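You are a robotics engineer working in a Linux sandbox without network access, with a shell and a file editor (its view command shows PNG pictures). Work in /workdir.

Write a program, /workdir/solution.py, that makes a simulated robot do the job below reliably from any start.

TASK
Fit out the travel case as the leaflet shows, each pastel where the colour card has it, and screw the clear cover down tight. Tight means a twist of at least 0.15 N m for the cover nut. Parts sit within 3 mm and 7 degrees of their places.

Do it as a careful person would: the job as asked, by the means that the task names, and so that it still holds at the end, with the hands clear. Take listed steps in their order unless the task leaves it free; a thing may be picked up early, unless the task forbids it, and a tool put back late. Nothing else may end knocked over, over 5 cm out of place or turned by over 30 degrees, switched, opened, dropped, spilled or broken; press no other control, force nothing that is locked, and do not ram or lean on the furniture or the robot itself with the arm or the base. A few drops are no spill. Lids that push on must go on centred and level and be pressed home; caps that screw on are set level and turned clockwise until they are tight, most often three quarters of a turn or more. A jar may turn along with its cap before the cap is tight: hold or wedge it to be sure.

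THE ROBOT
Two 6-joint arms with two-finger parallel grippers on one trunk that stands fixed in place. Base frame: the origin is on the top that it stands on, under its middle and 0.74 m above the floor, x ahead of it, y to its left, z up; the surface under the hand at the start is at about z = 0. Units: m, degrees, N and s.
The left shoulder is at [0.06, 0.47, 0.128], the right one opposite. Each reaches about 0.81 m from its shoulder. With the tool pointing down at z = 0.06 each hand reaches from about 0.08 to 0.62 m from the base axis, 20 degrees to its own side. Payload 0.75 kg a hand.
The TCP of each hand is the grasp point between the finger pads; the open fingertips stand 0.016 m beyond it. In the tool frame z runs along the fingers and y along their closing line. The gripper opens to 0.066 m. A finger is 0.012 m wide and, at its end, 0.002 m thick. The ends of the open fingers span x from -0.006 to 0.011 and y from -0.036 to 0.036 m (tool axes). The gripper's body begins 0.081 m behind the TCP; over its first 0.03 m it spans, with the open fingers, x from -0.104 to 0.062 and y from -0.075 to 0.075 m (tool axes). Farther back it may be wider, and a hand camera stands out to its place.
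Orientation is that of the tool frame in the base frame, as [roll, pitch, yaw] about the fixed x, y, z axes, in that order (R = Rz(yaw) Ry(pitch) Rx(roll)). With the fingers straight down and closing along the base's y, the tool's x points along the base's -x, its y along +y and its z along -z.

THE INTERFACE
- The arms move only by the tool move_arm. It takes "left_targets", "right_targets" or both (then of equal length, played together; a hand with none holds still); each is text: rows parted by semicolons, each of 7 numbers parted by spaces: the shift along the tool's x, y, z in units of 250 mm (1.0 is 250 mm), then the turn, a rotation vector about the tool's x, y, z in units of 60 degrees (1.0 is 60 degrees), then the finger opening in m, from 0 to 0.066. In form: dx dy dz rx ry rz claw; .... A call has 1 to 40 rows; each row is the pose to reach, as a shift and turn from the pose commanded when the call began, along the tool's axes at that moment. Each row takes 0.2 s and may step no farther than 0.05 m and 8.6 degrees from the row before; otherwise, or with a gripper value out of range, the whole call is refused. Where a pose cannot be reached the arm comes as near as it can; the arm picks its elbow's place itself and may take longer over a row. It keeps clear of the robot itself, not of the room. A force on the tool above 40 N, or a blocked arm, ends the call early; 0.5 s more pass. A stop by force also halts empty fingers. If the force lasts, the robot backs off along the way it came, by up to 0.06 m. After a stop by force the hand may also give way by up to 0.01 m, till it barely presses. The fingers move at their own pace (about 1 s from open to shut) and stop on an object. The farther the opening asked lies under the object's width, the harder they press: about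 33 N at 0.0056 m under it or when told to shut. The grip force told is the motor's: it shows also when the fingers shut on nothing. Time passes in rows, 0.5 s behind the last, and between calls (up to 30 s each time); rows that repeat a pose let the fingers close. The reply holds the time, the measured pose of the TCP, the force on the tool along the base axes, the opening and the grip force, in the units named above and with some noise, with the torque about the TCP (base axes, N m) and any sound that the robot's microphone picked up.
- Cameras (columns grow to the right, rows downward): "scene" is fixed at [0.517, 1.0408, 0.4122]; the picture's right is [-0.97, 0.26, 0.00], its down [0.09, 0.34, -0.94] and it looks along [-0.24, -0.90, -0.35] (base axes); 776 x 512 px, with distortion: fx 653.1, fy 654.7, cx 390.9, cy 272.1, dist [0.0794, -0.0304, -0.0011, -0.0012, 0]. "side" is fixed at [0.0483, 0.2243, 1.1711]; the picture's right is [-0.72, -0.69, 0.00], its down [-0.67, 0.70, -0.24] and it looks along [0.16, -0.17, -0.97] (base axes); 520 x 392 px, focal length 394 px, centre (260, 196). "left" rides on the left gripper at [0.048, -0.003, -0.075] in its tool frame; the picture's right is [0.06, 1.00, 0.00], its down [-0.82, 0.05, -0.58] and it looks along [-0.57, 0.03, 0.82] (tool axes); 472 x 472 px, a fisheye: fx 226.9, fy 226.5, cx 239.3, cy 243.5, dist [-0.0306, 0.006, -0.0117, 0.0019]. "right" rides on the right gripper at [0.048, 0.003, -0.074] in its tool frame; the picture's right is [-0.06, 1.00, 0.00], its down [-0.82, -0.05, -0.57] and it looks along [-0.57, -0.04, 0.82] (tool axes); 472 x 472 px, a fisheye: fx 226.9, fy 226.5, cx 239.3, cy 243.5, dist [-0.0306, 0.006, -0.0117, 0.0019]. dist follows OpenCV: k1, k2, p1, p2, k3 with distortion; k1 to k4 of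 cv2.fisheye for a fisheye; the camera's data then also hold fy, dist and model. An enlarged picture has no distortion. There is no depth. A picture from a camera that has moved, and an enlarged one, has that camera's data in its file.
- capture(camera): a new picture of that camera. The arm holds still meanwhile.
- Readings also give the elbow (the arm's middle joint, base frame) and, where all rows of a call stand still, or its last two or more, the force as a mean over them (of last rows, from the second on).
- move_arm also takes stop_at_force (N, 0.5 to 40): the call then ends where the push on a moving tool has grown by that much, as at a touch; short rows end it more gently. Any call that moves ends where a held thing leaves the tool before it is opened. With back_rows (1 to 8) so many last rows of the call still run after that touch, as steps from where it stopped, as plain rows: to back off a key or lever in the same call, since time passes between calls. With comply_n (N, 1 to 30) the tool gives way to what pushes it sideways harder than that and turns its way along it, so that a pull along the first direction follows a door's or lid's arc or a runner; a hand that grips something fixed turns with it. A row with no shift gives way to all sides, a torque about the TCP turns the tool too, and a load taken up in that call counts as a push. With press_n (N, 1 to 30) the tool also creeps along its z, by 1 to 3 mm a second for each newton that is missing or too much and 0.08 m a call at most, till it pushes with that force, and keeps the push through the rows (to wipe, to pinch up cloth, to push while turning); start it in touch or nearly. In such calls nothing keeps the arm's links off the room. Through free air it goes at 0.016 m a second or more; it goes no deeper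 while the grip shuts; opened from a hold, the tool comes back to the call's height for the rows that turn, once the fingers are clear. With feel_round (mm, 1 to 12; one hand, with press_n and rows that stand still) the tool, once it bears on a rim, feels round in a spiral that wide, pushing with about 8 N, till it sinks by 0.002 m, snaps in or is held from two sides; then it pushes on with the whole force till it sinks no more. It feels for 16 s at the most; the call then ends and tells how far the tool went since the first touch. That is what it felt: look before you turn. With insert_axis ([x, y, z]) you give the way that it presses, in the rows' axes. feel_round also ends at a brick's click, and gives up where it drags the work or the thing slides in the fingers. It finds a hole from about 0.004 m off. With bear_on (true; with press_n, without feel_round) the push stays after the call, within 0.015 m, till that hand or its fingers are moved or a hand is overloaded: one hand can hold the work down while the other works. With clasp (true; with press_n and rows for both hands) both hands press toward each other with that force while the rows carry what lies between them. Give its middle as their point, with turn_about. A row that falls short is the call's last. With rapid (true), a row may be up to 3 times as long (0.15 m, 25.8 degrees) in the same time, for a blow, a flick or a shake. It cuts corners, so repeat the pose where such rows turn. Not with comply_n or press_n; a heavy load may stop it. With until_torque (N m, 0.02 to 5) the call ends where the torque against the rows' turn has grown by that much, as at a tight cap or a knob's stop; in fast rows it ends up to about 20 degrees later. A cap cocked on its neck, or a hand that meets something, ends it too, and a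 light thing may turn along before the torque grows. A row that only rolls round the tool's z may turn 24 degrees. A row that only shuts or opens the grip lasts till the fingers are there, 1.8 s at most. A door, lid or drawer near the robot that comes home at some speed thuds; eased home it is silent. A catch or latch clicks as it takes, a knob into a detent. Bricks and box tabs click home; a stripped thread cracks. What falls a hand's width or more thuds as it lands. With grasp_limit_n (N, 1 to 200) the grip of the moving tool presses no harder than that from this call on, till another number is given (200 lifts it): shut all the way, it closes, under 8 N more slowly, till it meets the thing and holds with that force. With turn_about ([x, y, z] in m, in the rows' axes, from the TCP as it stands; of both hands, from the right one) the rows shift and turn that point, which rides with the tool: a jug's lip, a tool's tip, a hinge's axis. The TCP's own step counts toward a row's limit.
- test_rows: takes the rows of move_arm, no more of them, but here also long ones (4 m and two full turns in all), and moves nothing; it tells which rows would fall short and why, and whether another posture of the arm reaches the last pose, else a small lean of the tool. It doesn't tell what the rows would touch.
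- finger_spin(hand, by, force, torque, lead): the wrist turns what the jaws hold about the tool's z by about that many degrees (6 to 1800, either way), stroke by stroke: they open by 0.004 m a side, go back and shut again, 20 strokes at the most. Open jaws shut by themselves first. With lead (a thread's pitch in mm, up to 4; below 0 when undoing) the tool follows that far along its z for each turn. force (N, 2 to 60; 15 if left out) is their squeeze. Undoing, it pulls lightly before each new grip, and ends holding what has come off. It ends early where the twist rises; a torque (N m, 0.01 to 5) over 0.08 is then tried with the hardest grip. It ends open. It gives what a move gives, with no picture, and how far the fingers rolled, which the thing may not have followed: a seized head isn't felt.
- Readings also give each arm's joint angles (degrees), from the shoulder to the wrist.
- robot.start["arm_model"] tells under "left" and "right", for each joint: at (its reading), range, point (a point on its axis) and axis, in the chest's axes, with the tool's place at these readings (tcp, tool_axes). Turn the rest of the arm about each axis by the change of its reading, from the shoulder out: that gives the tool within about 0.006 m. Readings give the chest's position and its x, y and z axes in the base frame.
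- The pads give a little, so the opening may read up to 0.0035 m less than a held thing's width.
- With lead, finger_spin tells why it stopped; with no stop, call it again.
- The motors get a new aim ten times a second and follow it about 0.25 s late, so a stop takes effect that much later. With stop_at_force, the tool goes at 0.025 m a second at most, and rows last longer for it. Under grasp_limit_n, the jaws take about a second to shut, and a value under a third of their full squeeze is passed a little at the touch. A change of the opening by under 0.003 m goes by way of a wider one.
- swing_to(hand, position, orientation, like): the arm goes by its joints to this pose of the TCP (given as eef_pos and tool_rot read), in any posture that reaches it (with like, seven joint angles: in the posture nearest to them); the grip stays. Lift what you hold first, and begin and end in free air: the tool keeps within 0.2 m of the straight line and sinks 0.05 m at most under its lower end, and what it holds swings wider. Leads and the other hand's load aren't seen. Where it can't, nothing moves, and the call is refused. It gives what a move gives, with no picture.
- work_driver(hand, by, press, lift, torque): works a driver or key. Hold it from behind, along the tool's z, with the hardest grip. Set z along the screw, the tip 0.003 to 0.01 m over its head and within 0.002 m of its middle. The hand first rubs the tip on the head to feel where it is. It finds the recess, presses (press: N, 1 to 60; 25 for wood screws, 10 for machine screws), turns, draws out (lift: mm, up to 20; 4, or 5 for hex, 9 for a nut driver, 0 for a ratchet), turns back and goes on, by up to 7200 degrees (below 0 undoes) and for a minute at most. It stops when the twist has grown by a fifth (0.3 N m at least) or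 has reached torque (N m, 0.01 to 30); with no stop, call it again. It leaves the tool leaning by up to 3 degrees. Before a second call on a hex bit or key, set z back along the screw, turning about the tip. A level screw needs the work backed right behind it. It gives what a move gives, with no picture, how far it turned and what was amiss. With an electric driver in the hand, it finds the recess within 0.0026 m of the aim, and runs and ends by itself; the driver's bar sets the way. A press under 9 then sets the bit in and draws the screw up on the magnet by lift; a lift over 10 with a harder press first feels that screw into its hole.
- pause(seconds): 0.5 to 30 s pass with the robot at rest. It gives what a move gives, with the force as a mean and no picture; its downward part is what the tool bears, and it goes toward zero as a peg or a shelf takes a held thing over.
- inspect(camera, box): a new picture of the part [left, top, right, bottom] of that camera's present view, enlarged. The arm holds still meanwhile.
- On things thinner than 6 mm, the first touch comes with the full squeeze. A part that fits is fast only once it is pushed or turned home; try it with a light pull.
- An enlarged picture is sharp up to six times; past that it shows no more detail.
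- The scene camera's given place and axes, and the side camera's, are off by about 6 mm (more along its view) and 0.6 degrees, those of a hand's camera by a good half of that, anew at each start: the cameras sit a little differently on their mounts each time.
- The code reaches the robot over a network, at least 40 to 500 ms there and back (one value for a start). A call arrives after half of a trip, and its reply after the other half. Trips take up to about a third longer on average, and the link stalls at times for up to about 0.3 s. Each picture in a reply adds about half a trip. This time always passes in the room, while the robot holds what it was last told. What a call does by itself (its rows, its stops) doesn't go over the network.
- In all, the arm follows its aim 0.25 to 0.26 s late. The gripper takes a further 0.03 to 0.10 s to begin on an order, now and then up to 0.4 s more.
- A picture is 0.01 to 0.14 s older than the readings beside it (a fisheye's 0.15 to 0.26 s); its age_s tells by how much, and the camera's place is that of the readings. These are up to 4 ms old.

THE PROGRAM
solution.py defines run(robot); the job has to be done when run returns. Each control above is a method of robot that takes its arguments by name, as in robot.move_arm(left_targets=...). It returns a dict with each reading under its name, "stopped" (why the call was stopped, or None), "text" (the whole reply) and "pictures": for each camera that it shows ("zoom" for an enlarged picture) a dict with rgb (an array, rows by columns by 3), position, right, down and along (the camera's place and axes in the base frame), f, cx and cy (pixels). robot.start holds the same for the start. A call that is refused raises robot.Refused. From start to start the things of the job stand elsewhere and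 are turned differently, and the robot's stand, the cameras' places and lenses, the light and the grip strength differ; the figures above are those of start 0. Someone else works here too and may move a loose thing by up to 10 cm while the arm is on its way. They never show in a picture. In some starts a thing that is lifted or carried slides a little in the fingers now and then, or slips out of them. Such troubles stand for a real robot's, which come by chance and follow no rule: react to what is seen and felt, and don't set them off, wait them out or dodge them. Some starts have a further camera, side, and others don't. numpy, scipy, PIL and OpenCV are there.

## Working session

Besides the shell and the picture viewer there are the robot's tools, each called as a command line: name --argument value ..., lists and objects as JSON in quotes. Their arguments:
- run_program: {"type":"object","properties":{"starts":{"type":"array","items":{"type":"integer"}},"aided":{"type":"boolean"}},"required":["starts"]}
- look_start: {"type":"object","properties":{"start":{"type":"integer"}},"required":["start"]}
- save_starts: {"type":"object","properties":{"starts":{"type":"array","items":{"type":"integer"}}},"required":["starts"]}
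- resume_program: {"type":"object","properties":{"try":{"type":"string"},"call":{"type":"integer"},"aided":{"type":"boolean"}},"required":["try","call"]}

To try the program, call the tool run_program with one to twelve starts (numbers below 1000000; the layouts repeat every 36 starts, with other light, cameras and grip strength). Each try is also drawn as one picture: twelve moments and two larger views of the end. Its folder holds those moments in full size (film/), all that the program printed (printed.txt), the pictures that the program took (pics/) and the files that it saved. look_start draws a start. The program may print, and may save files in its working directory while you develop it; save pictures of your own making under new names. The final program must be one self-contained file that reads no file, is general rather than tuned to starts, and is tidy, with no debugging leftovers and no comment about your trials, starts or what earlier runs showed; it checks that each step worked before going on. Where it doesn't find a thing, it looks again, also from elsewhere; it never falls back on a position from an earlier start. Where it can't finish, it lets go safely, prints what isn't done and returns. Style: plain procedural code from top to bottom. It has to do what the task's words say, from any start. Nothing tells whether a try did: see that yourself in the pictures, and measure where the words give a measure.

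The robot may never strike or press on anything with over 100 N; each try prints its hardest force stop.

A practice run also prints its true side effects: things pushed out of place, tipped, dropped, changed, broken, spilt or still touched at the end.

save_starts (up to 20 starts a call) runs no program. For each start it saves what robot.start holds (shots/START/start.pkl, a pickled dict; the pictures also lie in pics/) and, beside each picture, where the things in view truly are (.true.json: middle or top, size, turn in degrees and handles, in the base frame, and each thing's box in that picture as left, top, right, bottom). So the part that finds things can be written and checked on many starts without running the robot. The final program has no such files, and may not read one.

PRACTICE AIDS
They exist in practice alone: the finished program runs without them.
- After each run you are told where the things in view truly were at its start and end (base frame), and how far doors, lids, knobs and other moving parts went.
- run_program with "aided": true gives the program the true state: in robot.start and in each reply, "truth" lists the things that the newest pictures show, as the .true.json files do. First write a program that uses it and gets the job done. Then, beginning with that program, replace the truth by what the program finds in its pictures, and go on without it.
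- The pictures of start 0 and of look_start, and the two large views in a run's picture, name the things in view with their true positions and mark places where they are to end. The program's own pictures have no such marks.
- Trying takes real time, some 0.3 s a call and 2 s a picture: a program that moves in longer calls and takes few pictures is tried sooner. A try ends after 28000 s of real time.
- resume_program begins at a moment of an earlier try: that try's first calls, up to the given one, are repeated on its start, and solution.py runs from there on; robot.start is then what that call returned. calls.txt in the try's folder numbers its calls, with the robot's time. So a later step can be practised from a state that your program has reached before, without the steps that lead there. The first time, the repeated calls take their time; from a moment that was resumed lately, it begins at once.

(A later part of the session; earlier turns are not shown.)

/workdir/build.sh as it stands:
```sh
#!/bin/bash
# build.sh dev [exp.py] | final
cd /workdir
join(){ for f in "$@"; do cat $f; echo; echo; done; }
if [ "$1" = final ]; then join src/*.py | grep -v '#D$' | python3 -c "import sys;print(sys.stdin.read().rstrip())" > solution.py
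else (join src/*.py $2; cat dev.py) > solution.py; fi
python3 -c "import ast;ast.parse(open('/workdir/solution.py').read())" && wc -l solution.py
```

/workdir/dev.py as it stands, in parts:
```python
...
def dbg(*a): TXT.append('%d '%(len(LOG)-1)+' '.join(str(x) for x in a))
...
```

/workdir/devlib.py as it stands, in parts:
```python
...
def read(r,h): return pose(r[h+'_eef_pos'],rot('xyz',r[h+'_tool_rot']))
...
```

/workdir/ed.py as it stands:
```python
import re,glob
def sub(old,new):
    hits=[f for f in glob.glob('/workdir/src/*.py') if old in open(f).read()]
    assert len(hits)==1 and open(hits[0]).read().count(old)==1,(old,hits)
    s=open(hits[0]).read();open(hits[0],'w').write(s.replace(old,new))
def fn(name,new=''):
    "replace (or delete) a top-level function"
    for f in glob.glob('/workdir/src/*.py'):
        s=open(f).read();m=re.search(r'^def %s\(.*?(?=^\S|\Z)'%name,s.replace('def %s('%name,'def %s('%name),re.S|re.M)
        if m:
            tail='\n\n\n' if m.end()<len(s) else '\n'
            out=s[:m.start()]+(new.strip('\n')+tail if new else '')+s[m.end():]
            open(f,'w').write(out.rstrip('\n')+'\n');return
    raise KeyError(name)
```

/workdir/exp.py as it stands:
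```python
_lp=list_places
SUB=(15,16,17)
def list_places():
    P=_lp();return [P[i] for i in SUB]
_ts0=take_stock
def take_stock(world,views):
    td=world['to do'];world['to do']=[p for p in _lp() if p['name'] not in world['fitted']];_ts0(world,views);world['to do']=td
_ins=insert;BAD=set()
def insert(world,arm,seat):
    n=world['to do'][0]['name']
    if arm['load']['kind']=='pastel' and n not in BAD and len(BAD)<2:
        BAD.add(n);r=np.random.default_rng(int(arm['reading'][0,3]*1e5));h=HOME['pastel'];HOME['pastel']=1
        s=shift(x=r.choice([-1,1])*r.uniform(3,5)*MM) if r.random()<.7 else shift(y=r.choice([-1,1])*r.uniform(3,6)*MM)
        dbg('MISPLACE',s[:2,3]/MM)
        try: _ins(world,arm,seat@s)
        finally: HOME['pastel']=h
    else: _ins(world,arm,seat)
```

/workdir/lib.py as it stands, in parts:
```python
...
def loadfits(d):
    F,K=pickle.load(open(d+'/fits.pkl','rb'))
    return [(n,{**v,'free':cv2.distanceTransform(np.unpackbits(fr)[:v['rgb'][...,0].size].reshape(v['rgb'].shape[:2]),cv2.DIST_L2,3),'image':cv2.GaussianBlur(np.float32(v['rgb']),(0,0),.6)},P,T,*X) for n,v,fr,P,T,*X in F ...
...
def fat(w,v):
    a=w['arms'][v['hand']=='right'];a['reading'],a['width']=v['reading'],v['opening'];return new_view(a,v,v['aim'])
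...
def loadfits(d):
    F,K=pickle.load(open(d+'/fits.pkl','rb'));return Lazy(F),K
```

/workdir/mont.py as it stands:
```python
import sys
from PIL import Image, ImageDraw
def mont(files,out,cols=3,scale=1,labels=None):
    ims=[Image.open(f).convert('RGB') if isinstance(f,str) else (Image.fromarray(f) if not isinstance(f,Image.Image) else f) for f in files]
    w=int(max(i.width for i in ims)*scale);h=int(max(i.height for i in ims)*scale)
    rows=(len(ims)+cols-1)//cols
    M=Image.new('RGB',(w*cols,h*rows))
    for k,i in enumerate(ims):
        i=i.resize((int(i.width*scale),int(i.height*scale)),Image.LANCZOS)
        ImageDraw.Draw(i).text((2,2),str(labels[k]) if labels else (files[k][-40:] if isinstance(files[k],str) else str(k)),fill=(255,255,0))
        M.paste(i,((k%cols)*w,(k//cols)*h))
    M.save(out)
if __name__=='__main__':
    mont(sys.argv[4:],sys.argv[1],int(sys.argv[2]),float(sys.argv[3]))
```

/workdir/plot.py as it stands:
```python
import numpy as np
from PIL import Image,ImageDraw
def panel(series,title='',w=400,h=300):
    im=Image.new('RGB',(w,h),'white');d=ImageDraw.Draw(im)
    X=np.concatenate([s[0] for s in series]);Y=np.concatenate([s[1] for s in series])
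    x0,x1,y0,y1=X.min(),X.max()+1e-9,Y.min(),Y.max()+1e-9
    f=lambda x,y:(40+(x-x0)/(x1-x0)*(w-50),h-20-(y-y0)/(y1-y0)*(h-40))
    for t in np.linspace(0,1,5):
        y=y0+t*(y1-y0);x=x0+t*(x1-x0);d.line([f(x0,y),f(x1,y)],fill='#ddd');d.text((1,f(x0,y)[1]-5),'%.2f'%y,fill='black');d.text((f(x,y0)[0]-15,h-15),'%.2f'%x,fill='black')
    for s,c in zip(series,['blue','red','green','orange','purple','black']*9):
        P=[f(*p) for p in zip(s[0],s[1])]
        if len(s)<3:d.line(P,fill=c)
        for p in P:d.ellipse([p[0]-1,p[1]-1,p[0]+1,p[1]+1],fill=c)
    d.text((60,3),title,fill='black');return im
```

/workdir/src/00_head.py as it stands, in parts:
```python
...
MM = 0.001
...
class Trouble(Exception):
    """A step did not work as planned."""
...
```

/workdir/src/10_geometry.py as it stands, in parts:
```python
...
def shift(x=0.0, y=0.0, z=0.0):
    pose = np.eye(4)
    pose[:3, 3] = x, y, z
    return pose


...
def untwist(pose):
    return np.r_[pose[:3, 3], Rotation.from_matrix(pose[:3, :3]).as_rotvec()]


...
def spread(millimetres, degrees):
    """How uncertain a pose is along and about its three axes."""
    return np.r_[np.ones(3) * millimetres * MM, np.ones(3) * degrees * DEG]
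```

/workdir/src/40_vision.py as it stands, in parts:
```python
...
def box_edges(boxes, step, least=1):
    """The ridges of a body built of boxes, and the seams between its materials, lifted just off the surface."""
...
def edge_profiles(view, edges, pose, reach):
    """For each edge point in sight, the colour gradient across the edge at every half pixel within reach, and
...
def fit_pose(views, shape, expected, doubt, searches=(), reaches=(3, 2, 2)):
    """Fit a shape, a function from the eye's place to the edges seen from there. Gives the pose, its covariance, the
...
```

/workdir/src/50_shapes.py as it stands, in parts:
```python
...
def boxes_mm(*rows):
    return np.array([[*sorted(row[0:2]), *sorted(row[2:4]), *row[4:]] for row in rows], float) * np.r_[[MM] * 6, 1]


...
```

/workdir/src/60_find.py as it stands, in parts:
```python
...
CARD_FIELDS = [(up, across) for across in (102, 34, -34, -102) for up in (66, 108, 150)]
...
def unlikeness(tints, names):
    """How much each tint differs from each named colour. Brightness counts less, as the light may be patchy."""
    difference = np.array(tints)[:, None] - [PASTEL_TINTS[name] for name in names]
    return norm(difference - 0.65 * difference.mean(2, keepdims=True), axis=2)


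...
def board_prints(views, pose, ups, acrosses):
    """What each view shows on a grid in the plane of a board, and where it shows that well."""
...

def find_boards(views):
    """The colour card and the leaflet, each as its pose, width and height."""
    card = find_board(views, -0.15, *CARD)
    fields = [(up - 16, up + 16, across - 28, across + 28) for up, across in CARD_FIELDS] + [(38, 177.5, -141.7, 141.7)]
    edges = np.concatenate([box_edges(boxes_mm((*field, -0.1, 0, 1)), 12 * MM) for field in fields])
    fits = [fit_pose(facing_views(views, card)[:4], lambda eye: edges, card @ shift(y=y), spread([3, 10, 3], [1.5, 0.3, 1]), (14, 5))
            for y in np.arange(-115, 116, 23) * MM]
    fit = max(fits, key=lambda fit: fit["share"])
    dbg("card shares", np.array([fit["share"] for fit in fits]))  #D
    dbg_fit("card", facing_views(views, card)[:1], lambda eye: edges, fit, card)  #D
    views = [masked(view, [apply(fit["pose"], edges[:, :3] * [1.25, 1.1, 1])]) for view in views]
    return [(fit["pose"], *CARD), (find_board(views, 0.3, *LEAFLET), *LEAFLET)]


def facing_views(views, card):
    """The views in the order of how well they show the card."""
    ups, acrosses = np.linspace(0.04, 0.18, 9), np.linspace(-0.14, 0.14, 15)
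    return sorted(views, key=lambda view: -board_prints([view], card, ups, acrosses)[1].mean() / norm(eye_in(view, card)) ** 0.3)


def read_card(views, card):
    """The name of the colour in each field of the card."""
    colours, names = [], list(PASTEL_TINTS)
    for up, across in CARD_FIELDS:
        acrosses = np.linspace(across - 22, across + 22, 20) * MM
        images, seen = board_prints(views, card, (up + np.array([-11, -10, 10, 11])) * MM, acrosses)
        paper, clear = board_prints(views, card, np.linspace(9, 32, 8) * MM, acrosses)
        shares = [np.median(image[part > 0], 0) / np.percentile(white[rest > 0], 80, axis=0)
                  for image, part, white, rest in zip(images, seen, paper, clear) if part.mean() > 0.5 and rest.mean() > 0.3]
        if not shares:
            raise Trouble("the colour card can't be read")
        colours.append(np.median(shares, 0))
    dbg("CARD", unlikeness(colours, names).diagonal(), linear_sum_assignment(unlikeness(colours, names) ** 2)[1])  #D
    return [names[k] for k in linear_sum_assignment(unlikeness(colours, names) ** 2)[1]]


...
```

View /workdir/v/a.png

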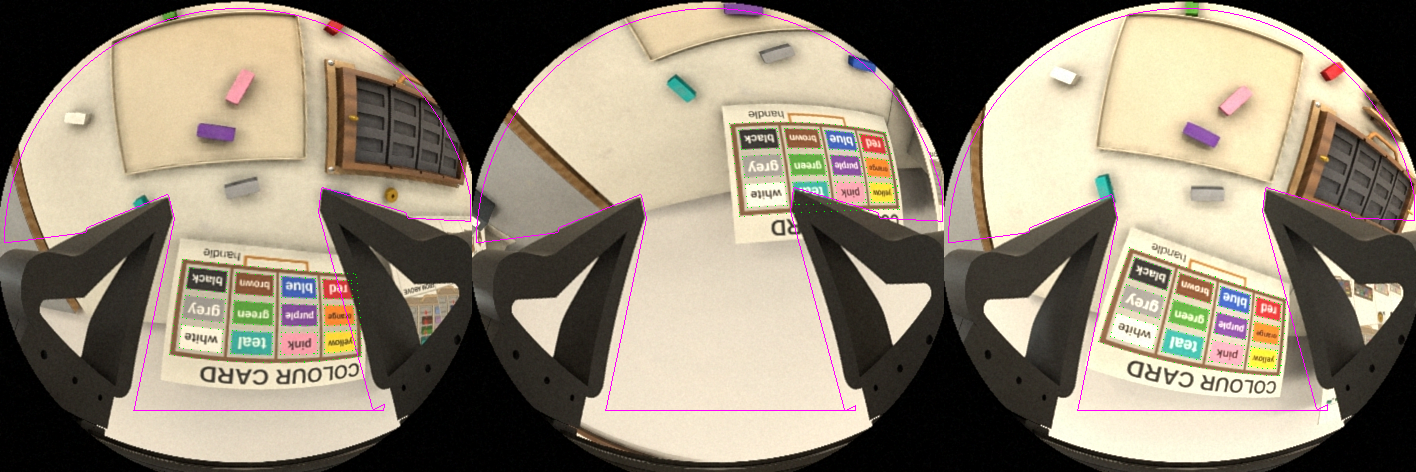

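```bash
cd /workdir && cat > t27.py <<'E'
from lib import *
import lib,gc
out=[]
lib.dbg=lambda *a: out.append(a[1]) if a[0]=='CARD' else None
for d in sorted(glob.glob('runs/02[459]_*')+glob.glob('runs/03[234]_*')):
    try: F,K=loadfits(d);w,V=K['stock'][0]
    except Exception as e: continue
    del F,K;gc.collect()
    V=[fat(w,v) for v in V];card=w['boards'][0][0];s=''
    for x,y in ((0,0),(0,-.068),(0,.068),(.042,0),(-.042,0)):
        try: read_card(V,card@shift(x,y));s+=' | %.2f %.2f'%(out[-1].max(),out[-1].mean())
        except Trouble: s+=' |  --   -- '
    print(d[5:].ljust(12),s,flush=True)
E
timeout 560 python3 t27.py
```

```text
024_start14   | 0.06 0.03 | 0.89 0.51 | 0.87 0.58 | 0.91 0.58 | 0.62 0.39
024_start15   | 0.11 0.05 | 0.88 0.50 | 0.90 0.57 | 1.02 0.60 | 0.62 0.38
024_start18   | 0.18 0.09 | 0.87 0.50 | 0.85 0.57 | 0.80 0.51 | 0.70 0.44
024_start2    | 0.10 0.06 | 0.86 0.49 | 0.84 0.55 | 0.96 0.58 | 0.64 0.39
024_start24   | 0.15 0.06 | 0.85 0.49 | 0.91 0.55 | 0.92 0.57 | 0.65 0.39
024_start27   | 0.18 0.06 | 0.88 0.52 | 0.89 0.59 | 0.92 0.62 | 0.61 0.38
024_start3    | 0.07 0.03 | 0.90 0.50 | 0.89 0.58 | 0.99 0.61 | 0.63 0.39
024_start4    | 0.12 0.05 | 0.89 0.48 | 0.89 0.57 | 0.92 0.56 | 0.66 0.40
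024_start5    | 0.12 0.04 | 0.89 0.50 | 0.90 0.56 | 0.94 0.61 | 0.63 0.40
024_start8    | 0.30 0.08 | 0.88 0.50 | 0.92 0.55 | 0.92 0.59 | 0.78 0.44
025_start15   | 0.12 0.05 | 0.88 0.50 | 0.90 0.57 | 1.06 0.61 | 0.62 0.38
025_start18   | 0.18 0.09 | 0.87 0.50 | 0.85 0.57 | 0.83 0.51 | 0.71 0.44
025_start2    | 0.10 0.06 | 0.86 0.48 | 0.84 0.55 | 0.97 0.59 | 0.64 0.39
025_start27   | 0.19 0.05 | 0.89 0.52 | 0.89 0.59 | 0.91 0.61 | 0.61 0.38
025_start3    | 0.07 0.03 | 0.89 0.50 | 0.89 0.58 | 1.01 0.63 | 0.62 0.39
025_start31   | 0.22 0.06 | 0.90 0.50 | 0.90 0.56 | 0.93 0.58 | 0.68 0.40
025_start32   | 0.05 0.03 | 0.91 0.53 | 0.90 0.58 | 0.95 0.58 | 0.64 0.41
025_start4    | 0.13 0.05 | 0.89 0.48 | 0.87 0.56 | 0.90 0.56 | 0.66 0.40
025_start5    | 0.12 0.04 | 0.90 0.50 | 0.89 0.56 | 0.95 0.61 | 0.64 0.40
025_start8    | 0.24 0.07 | 0.89 0.50 | 0.92 0.55 | 0.93 0.60 | 0.79 0.44
029_start36   | 0.06 0.04 | 0.87 0.50 | 0.87 0.58 | 0.92 0.57 | 0.63 0.39
029_start37   | 0.09 0.04 | 0.88 0.51 | 0.85 0.59 | 0.94 0.58 | 0.61 0.39
029_start38   | 0.08 0.03 | 0.88 0.49 | 0.87 0.57 | 0.94 0.60 | 0.63 0.40
029_start39   | 0.11 0.05 | 0.87 0.50 | 0.86 0.56 | 0.92 0.60 | 0.62 0.38
029_start40   | 0.09 0.03 | 0.90 0.50 | 0.90 0.58 | 0.89 0.57 | 0.64 0.39
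029_start41   | 0.08 0.03 | 0.90 0.50 | 0.88 0.59 | 1.00 0.63 | 0.64 0.40
029_start42   | 0.11 0.05 | 0.88 0.50 | 0.88 0.56 | 0.98 0.62 | 0.62 0.40
029_start43   | 0.08 0.03 | 0.88 0.50 | 0.85 0.58 | 0.86 0.56 | 0.65 0.40
029_start44   | 0.07 0.03 | 0.89 0.49 | 0.89 0.58 | 0.99 0.60 | 0.66 0.39
029_start46   | 0.08 0.03 | 0.91 0.50 | 0.91 0.58 | 0.90 0.58 | 0.69 0.42
029_start48   | 0.05 0.02 | 0.90 0.50 | 0.88 0.58 | 1.00 0.62 | 0.63 0.39
029_start49   | 0.09 0.04 | 0.88 0.50 | 0.88 0.57 | 0.90 0.58 | 0.63 0.38
032_start0    | 0.05 0.03 | 0.89 0.50 | 0.88 0.59 | 0.91 0.57 | 0.65 0.40
032_start1    | 0.11 0.05 | 0.85 0.50 | 0.82 0.56 | 0.85 0.58 | 0.63 0.37
032_start2    | 0.10 0.06 | 0.86 0.48 | 0.84 0.55 | 0.98 0.59 | 0.64 0.39
032_start3    | 0.07 0.03 | 0.89 0.50 | 0.89 0.58 | 0.99 0.62 | 0.63 0.39
032_start4    | 0.12 0.05 | 0.87 0.48 | 0.87 0.56 | 0.90 0.57 | 0.66 0.39
032_start5    | 0.12 0.04 | 0.90 0.50 | 0.90 0.57 | 0.95 0.60 | 0.63 0.39
032_start6    | 0.12 0.04 | 0.88 0.51 | 0.88 0.57 | 0.97 0.60 | 0.63 0.40
032_start7    | 0.05 0.03 | 0.89 0.50 | 0.89 0.58 | 0.83 0.58 | 0.63 0.39
033_start50   | 0.07 0.03 | 0.91 0.51 | 0.85 0.59 | 0.95 0.57 | 0.67 0.41
033_start51   | 0.13 0.06 | 0.87 0.50 | 0.90 0.56 | 0.91 0.61 | 0.69 0.39
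033_start52   | 0.05 0.02 | 0.89 0.51 | 0.88 0.58 | 0.88 0.58 | 0.63 0.40
033_start53   | 0.05 0.03 | 0.90 0.52 | 0.88 0.59 | 0.90 0.58 | 0.63 0.40
033_start54   | 0.09 0.04 | 0.87 0.50 | 0.89 0.57 | 0.98 0.60 | 0.65 0.40
033_start60   | 0.06 0.04 | 0.87 0.50 |  --   --  | 0.98 0.59 | 0.64 0.39
033_start62   | 0.07 0.03 | 0.91 0.51 | 0.86 0.59 | 1.08 0.61 | 0.62 0.39
033_start63   | 0.19 0.09 | 0.84 0.47 | 0.93 0.55 | 0.82 0.53 | 0.63 0.39
033_start64   | 0.10 0.03 | 0.89 0.49 | 0.91 0.57 | 0.91 0.60 | 0.65 0.39
033_start67   | 0.11 0.03 | 0.89 0.50 | 0.89 0.58 | 0.92 0.58 | 0.67 0.40
033_start68   | 0.06 0.03 | 0.89 0.50 | 0.87 0.58 | 0.93 0.56 | 0.63 0.40
033_start70   | 0.08 0.03 | 0.88 0.49 | 0.85 0.57 |  --   --  | 0.65 0.39
034_start14   | 0.06 0.03 | 0.90 0.51 | 0.87 0.58 | 0.94 0.59 | 0.63 0.39
034_start2    | 0.12 0.05 | 0.85 0.50 | 0.84 0.56 | 0.94 0.59 | 0.65 0.39
034_start26   | 0.06 0.03 | 0.89 0.50 | 0.89 0.58 | 0.93 0.58 | 0.62 0.39
034_start32   | 0.06 0.02 | 0.87 0.52 | 0.89 0.58 | 0.93 0.59 | 0.64 0.40
034_start34   | 0.07 0.02 | 0.89 0.51 | 0.89 0.59 | 0.91 0.57 | 0.62 0.39
034_start4    | 0.14 0.05 | 0.90 0.48 | 0.88 0.56 | 0.92 0.56 | 0.66 0.39
```

```bash
cd /workdir && python3 - <<'E'
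from ed import *
sub('''    dbg("CARD", unlikeness(colours, names).diagonal(), linear_sum_assignment(unlikeness(colours, names) ** 2)[1])  #D
    return [names[k] for k in linear_sum_assignment(unlikeness(colours, names) ** 2)[1]]
''','''    unlike = unlikeness(colours, names)
    fields, chosen = linear_sum_assignment(unlike ** 2)
    dbg("CARD", unlike[fields, chosen], chosen)  #D
    return [names[k] for k in chosen]
''')
E
timeout 560 python3 t27.py > v/card.txt; python3 - <<'E'
import numpy as np
A=np.array([[float(x) if x!='--' else np.nan for x in l.replace('|','').split()[1:]] for l in open('/workdir/v/card.txt')])
print(np.nanpercentile(A,[0,3,10,50,90,97,100],axis=0).round(2))
E
```

```text
[[0.05 0.02 0.56 0.18 0.22 0.06 0.42 0.29 0.43 0.14]
 [0.05 0.02 0.59 0.18 0.23 0.06 0.45 0.32 0.44 0.15]
 [0.06 0.03 0.61 0.18 0.24 0.07 0.48 0.37 0.44 0.17]
 [0.1  0.04 0.62 0.19 0.27 0.08 0.51 0.4  0.49 0.18]
 [0.18 0.06 0.64 0.21 0.32 0.1  0.63 0.42 0.56 0.21]
 [0.23 0.09 0.68 0.22 0.33 0.11 0.66 0.43 0.62 0.22]
 [0.3  0.09 0.68 0.23 0.34 0.12 0.7  0.44 0.64 0.24]]
```

```bash
cd /workdir && cat > t28.py <<'E'
from lib import *
import lib,gc
fields = [(up - 16, up + 16, across - 28, across + 28) for up, across in CARD_FIELDS] + [(38, 177.5, -141.7, 141.7)]
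edges = np.concatenate([box_edges(boxes_mm((*field, -0.1, 0, 1)), 12 * MM) for field in fields])
R=[];avg=0;cnt=0
for d in sorted(glob.glob('runs/02[459]_*')+glob.glob('runs/03[234]_*')):
    try: F,K=loadfits(d);w,V=K['stock'][0]
    except Exception as e: continue
    del F,K;gc.collect()
    V=[fat(w,v) for v in V];card=w['boards'][0][0];r=[];FV=facing_views(V,card)[:4]
    for y in (0,-.068,.068):
        T=card@shift(0,y)
        f=fit_pose(FV,lambda e:edges,T,spread([3,10,3],[1.5,.3,1]));T=f['pose']
        g=np.concatenate([norm(edge_profiles(v,edges,T,1)[0],axis=2).max(1) for v in FV])
        im,seen=board_prints(FV,T,np.linspace(45,170,26)*MM,np.arange(-136,137,68)*MM)
        bars=(im[...,2]*seen).sum((0,1))/(seen.sum((0,1))+1e-6)
        r+=[f['share'],f['share']*f['count'],np.minimum(g,40).mean(),np.minimum(g,40).sum(),bars.max()]
    R.append(np.reshape(r,(3,-1)))
R=np.array(R);pickle.dump(R,open('v/R.pkl','wb'))
for k in (1,2): print(np.percentile(R[:,k]/R[:,0],[0,5,50,95,100],axis=0).round(3))
E
timeout 570 python3 t28.py
```

```text
[[0.78 0.71 0.76 0.75 1.22]
 [0.79 0.75 0.79 0.76 1.26]
 [0.86 0.82 0.84 0.8  1.56]
 [0.9  0.89 0.88 0.85 2.08]
 [0.9  0.92 0.88 0.86 2.23]]
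[[0.79 0.72 0.82 0.75 0.96]
 [0.83 0.76 0.83 0.75 0.98]
 [0.88 0.83 0.86 0.81 1.1 ]
 [0.92 0.88 0.9  0.86 1.66]
 [0.93 0.93 0.91 0.88 1.71]]
```

```bash
cd /workdir && python3 - <<'E'
import pickle,numpy as np
R=pickle.load(open('v/R.pkl','rb'))
for name,S in (('share',R[...,0]),('share*confirmed',R[...,0]*R[...,1]),('meangrad',R[...,2]),('sumgrad',R[...,3])):
    for k in (1,2):
        r=np.log(S[:,k]/S[:,0]);print(name,k,'max ratio %.2f  sigmas %.1f'%(np.exp(r.max()),-r.mean()/r.std()))
E
```

```text
share 1 max ratio 0.90  sigmas 4.2
share 2 max ratio 0.93  sigmas 4.0
share*confirmed 1 max ratio 0.82  sigmas 5.7
share*confirmed 2 max ratio 0.85  sigmas 4.5
meangrad 1 max ratio 0.88  sigmas 5.1
meangrad 2 max ratio 0.90  sigmas 6.8
sumgrad 1 max ratio 0.86  sigmas 5.8
sumgrad 2 max ratio 0.88  sigmas 5.0
```

```bash
cd /workdir && grep -c "def sharpness" src/60_find.py; python3 - <<'E'
from ed import *
sub('''def find_boards(views):''','''def sharpness(views, edges, pose):
    """How strong the pictures' edges are where these edges lie."""
    gradient = np.concatenate([edge_profiles(view, edges, pose, 1)[0] for view in views])
    return np.minimum(norm(gradient, axis=2).max(1), 40).sum() / (len(gradient) + 100)


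def find_boards(views):''')
sub('''    fits = [fit_pose(facing_views(views, card)[:4], lambda''','''    facing = facing_views(views, card)[:4]
    fits = [fit_pose(facing, lambda''')
sub('''    fit = max(fits, key=lambda fit: fit["share"])
    dbg("card shares"''','''    fit = max(fits, key=lambda fit: sharpness(facing, edges, fit["pose"]))
    dbg("card shares"''')
sub('''chosen)  #D
''','''chosen)  #D
    if unlike[fields, chosen].max() > 0.45:
        raise Trouble("the card's colours are unclear")
''')
E
cat > t29.py <<'E'
from lib import *
import lib,gc
D=[]
for d in sorted(glob.glob('runs/02[459]_*')+glob.glob('runs/03[234]_*')):
    try: F,K=loadfits(d);w,V=K['stock'][0]
    except Exception as e: continue
    del F,K;gc.collect();DBG.clear()
    V=[fat(w,v) for v in V];B=find_boards(V);e=untwist(inv(w['boards'][0][0])@B[0][0])*U;D.append(abs(e))
    try: ok=read_card(V,B[0][0])==N
    except Trouble as t: ok=t
    if ok is not True or norm(e[:3])>8: print(d,ok,e,flush=True)
print(len(D),np.max(D,0))
E
timeout 575 python3 t29.py
```

```text
0
58 [0.89 3.61 1.46 0.85 0.43 0.18]
```

```bash
cd /workdir && rm -rf runs/034_*/pics && cp -r src old/src_run035 && ./build.sh final && cp solution.py old/solution_run035.py; grep -n "dbg\|KEEP\|LOG\|#D\|truth\|open(" solution.py; python3 - <<'E'
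import ast,re,builtins
s=open('/workdir/solution.py').read();t=ast.parse(s);g={};exec(s,g)
names=[n.name for n in t.body if isinstance(n,(ast.FunctionDef,ast.ClassDef))]+[x.id for n in t.body if isinstance(n,ast.Assign) for x in ast.walk(n.targets[0]) if isinstance(x,ast.Name)]
print('unused',[n for n in names if len(re.findall(r'\b%s\b'%n,s))<2])
for f in t.body:
    if isinstance(f,ast.FunctionDef):
        st={x.id for x in ast.walk(f) if isinstance(x,ast.Name) and isinstance(x.ctx,ast.Store)}|{a.arg for a in ast.walk(f) if isinstance(a,ast.arg)}|{x.name for x in ast.walk(f) if isinstance(x,(ast.ExceptHandler,ast.FunctionDef))}
        ld={x.id for x in ast.walk(f) if isinstance(x,ast.Name) and isinstance(x.ctx,ast.Load)}
        if ld-st-set(g)-set(dir(builtins)): print('undefined',f.name,ld-st-set(g)-set(dir(builtins)))
print(max(map(len,s.splitlines())))
E
```

```text
1523 solution.py
unused ['run']
140
```

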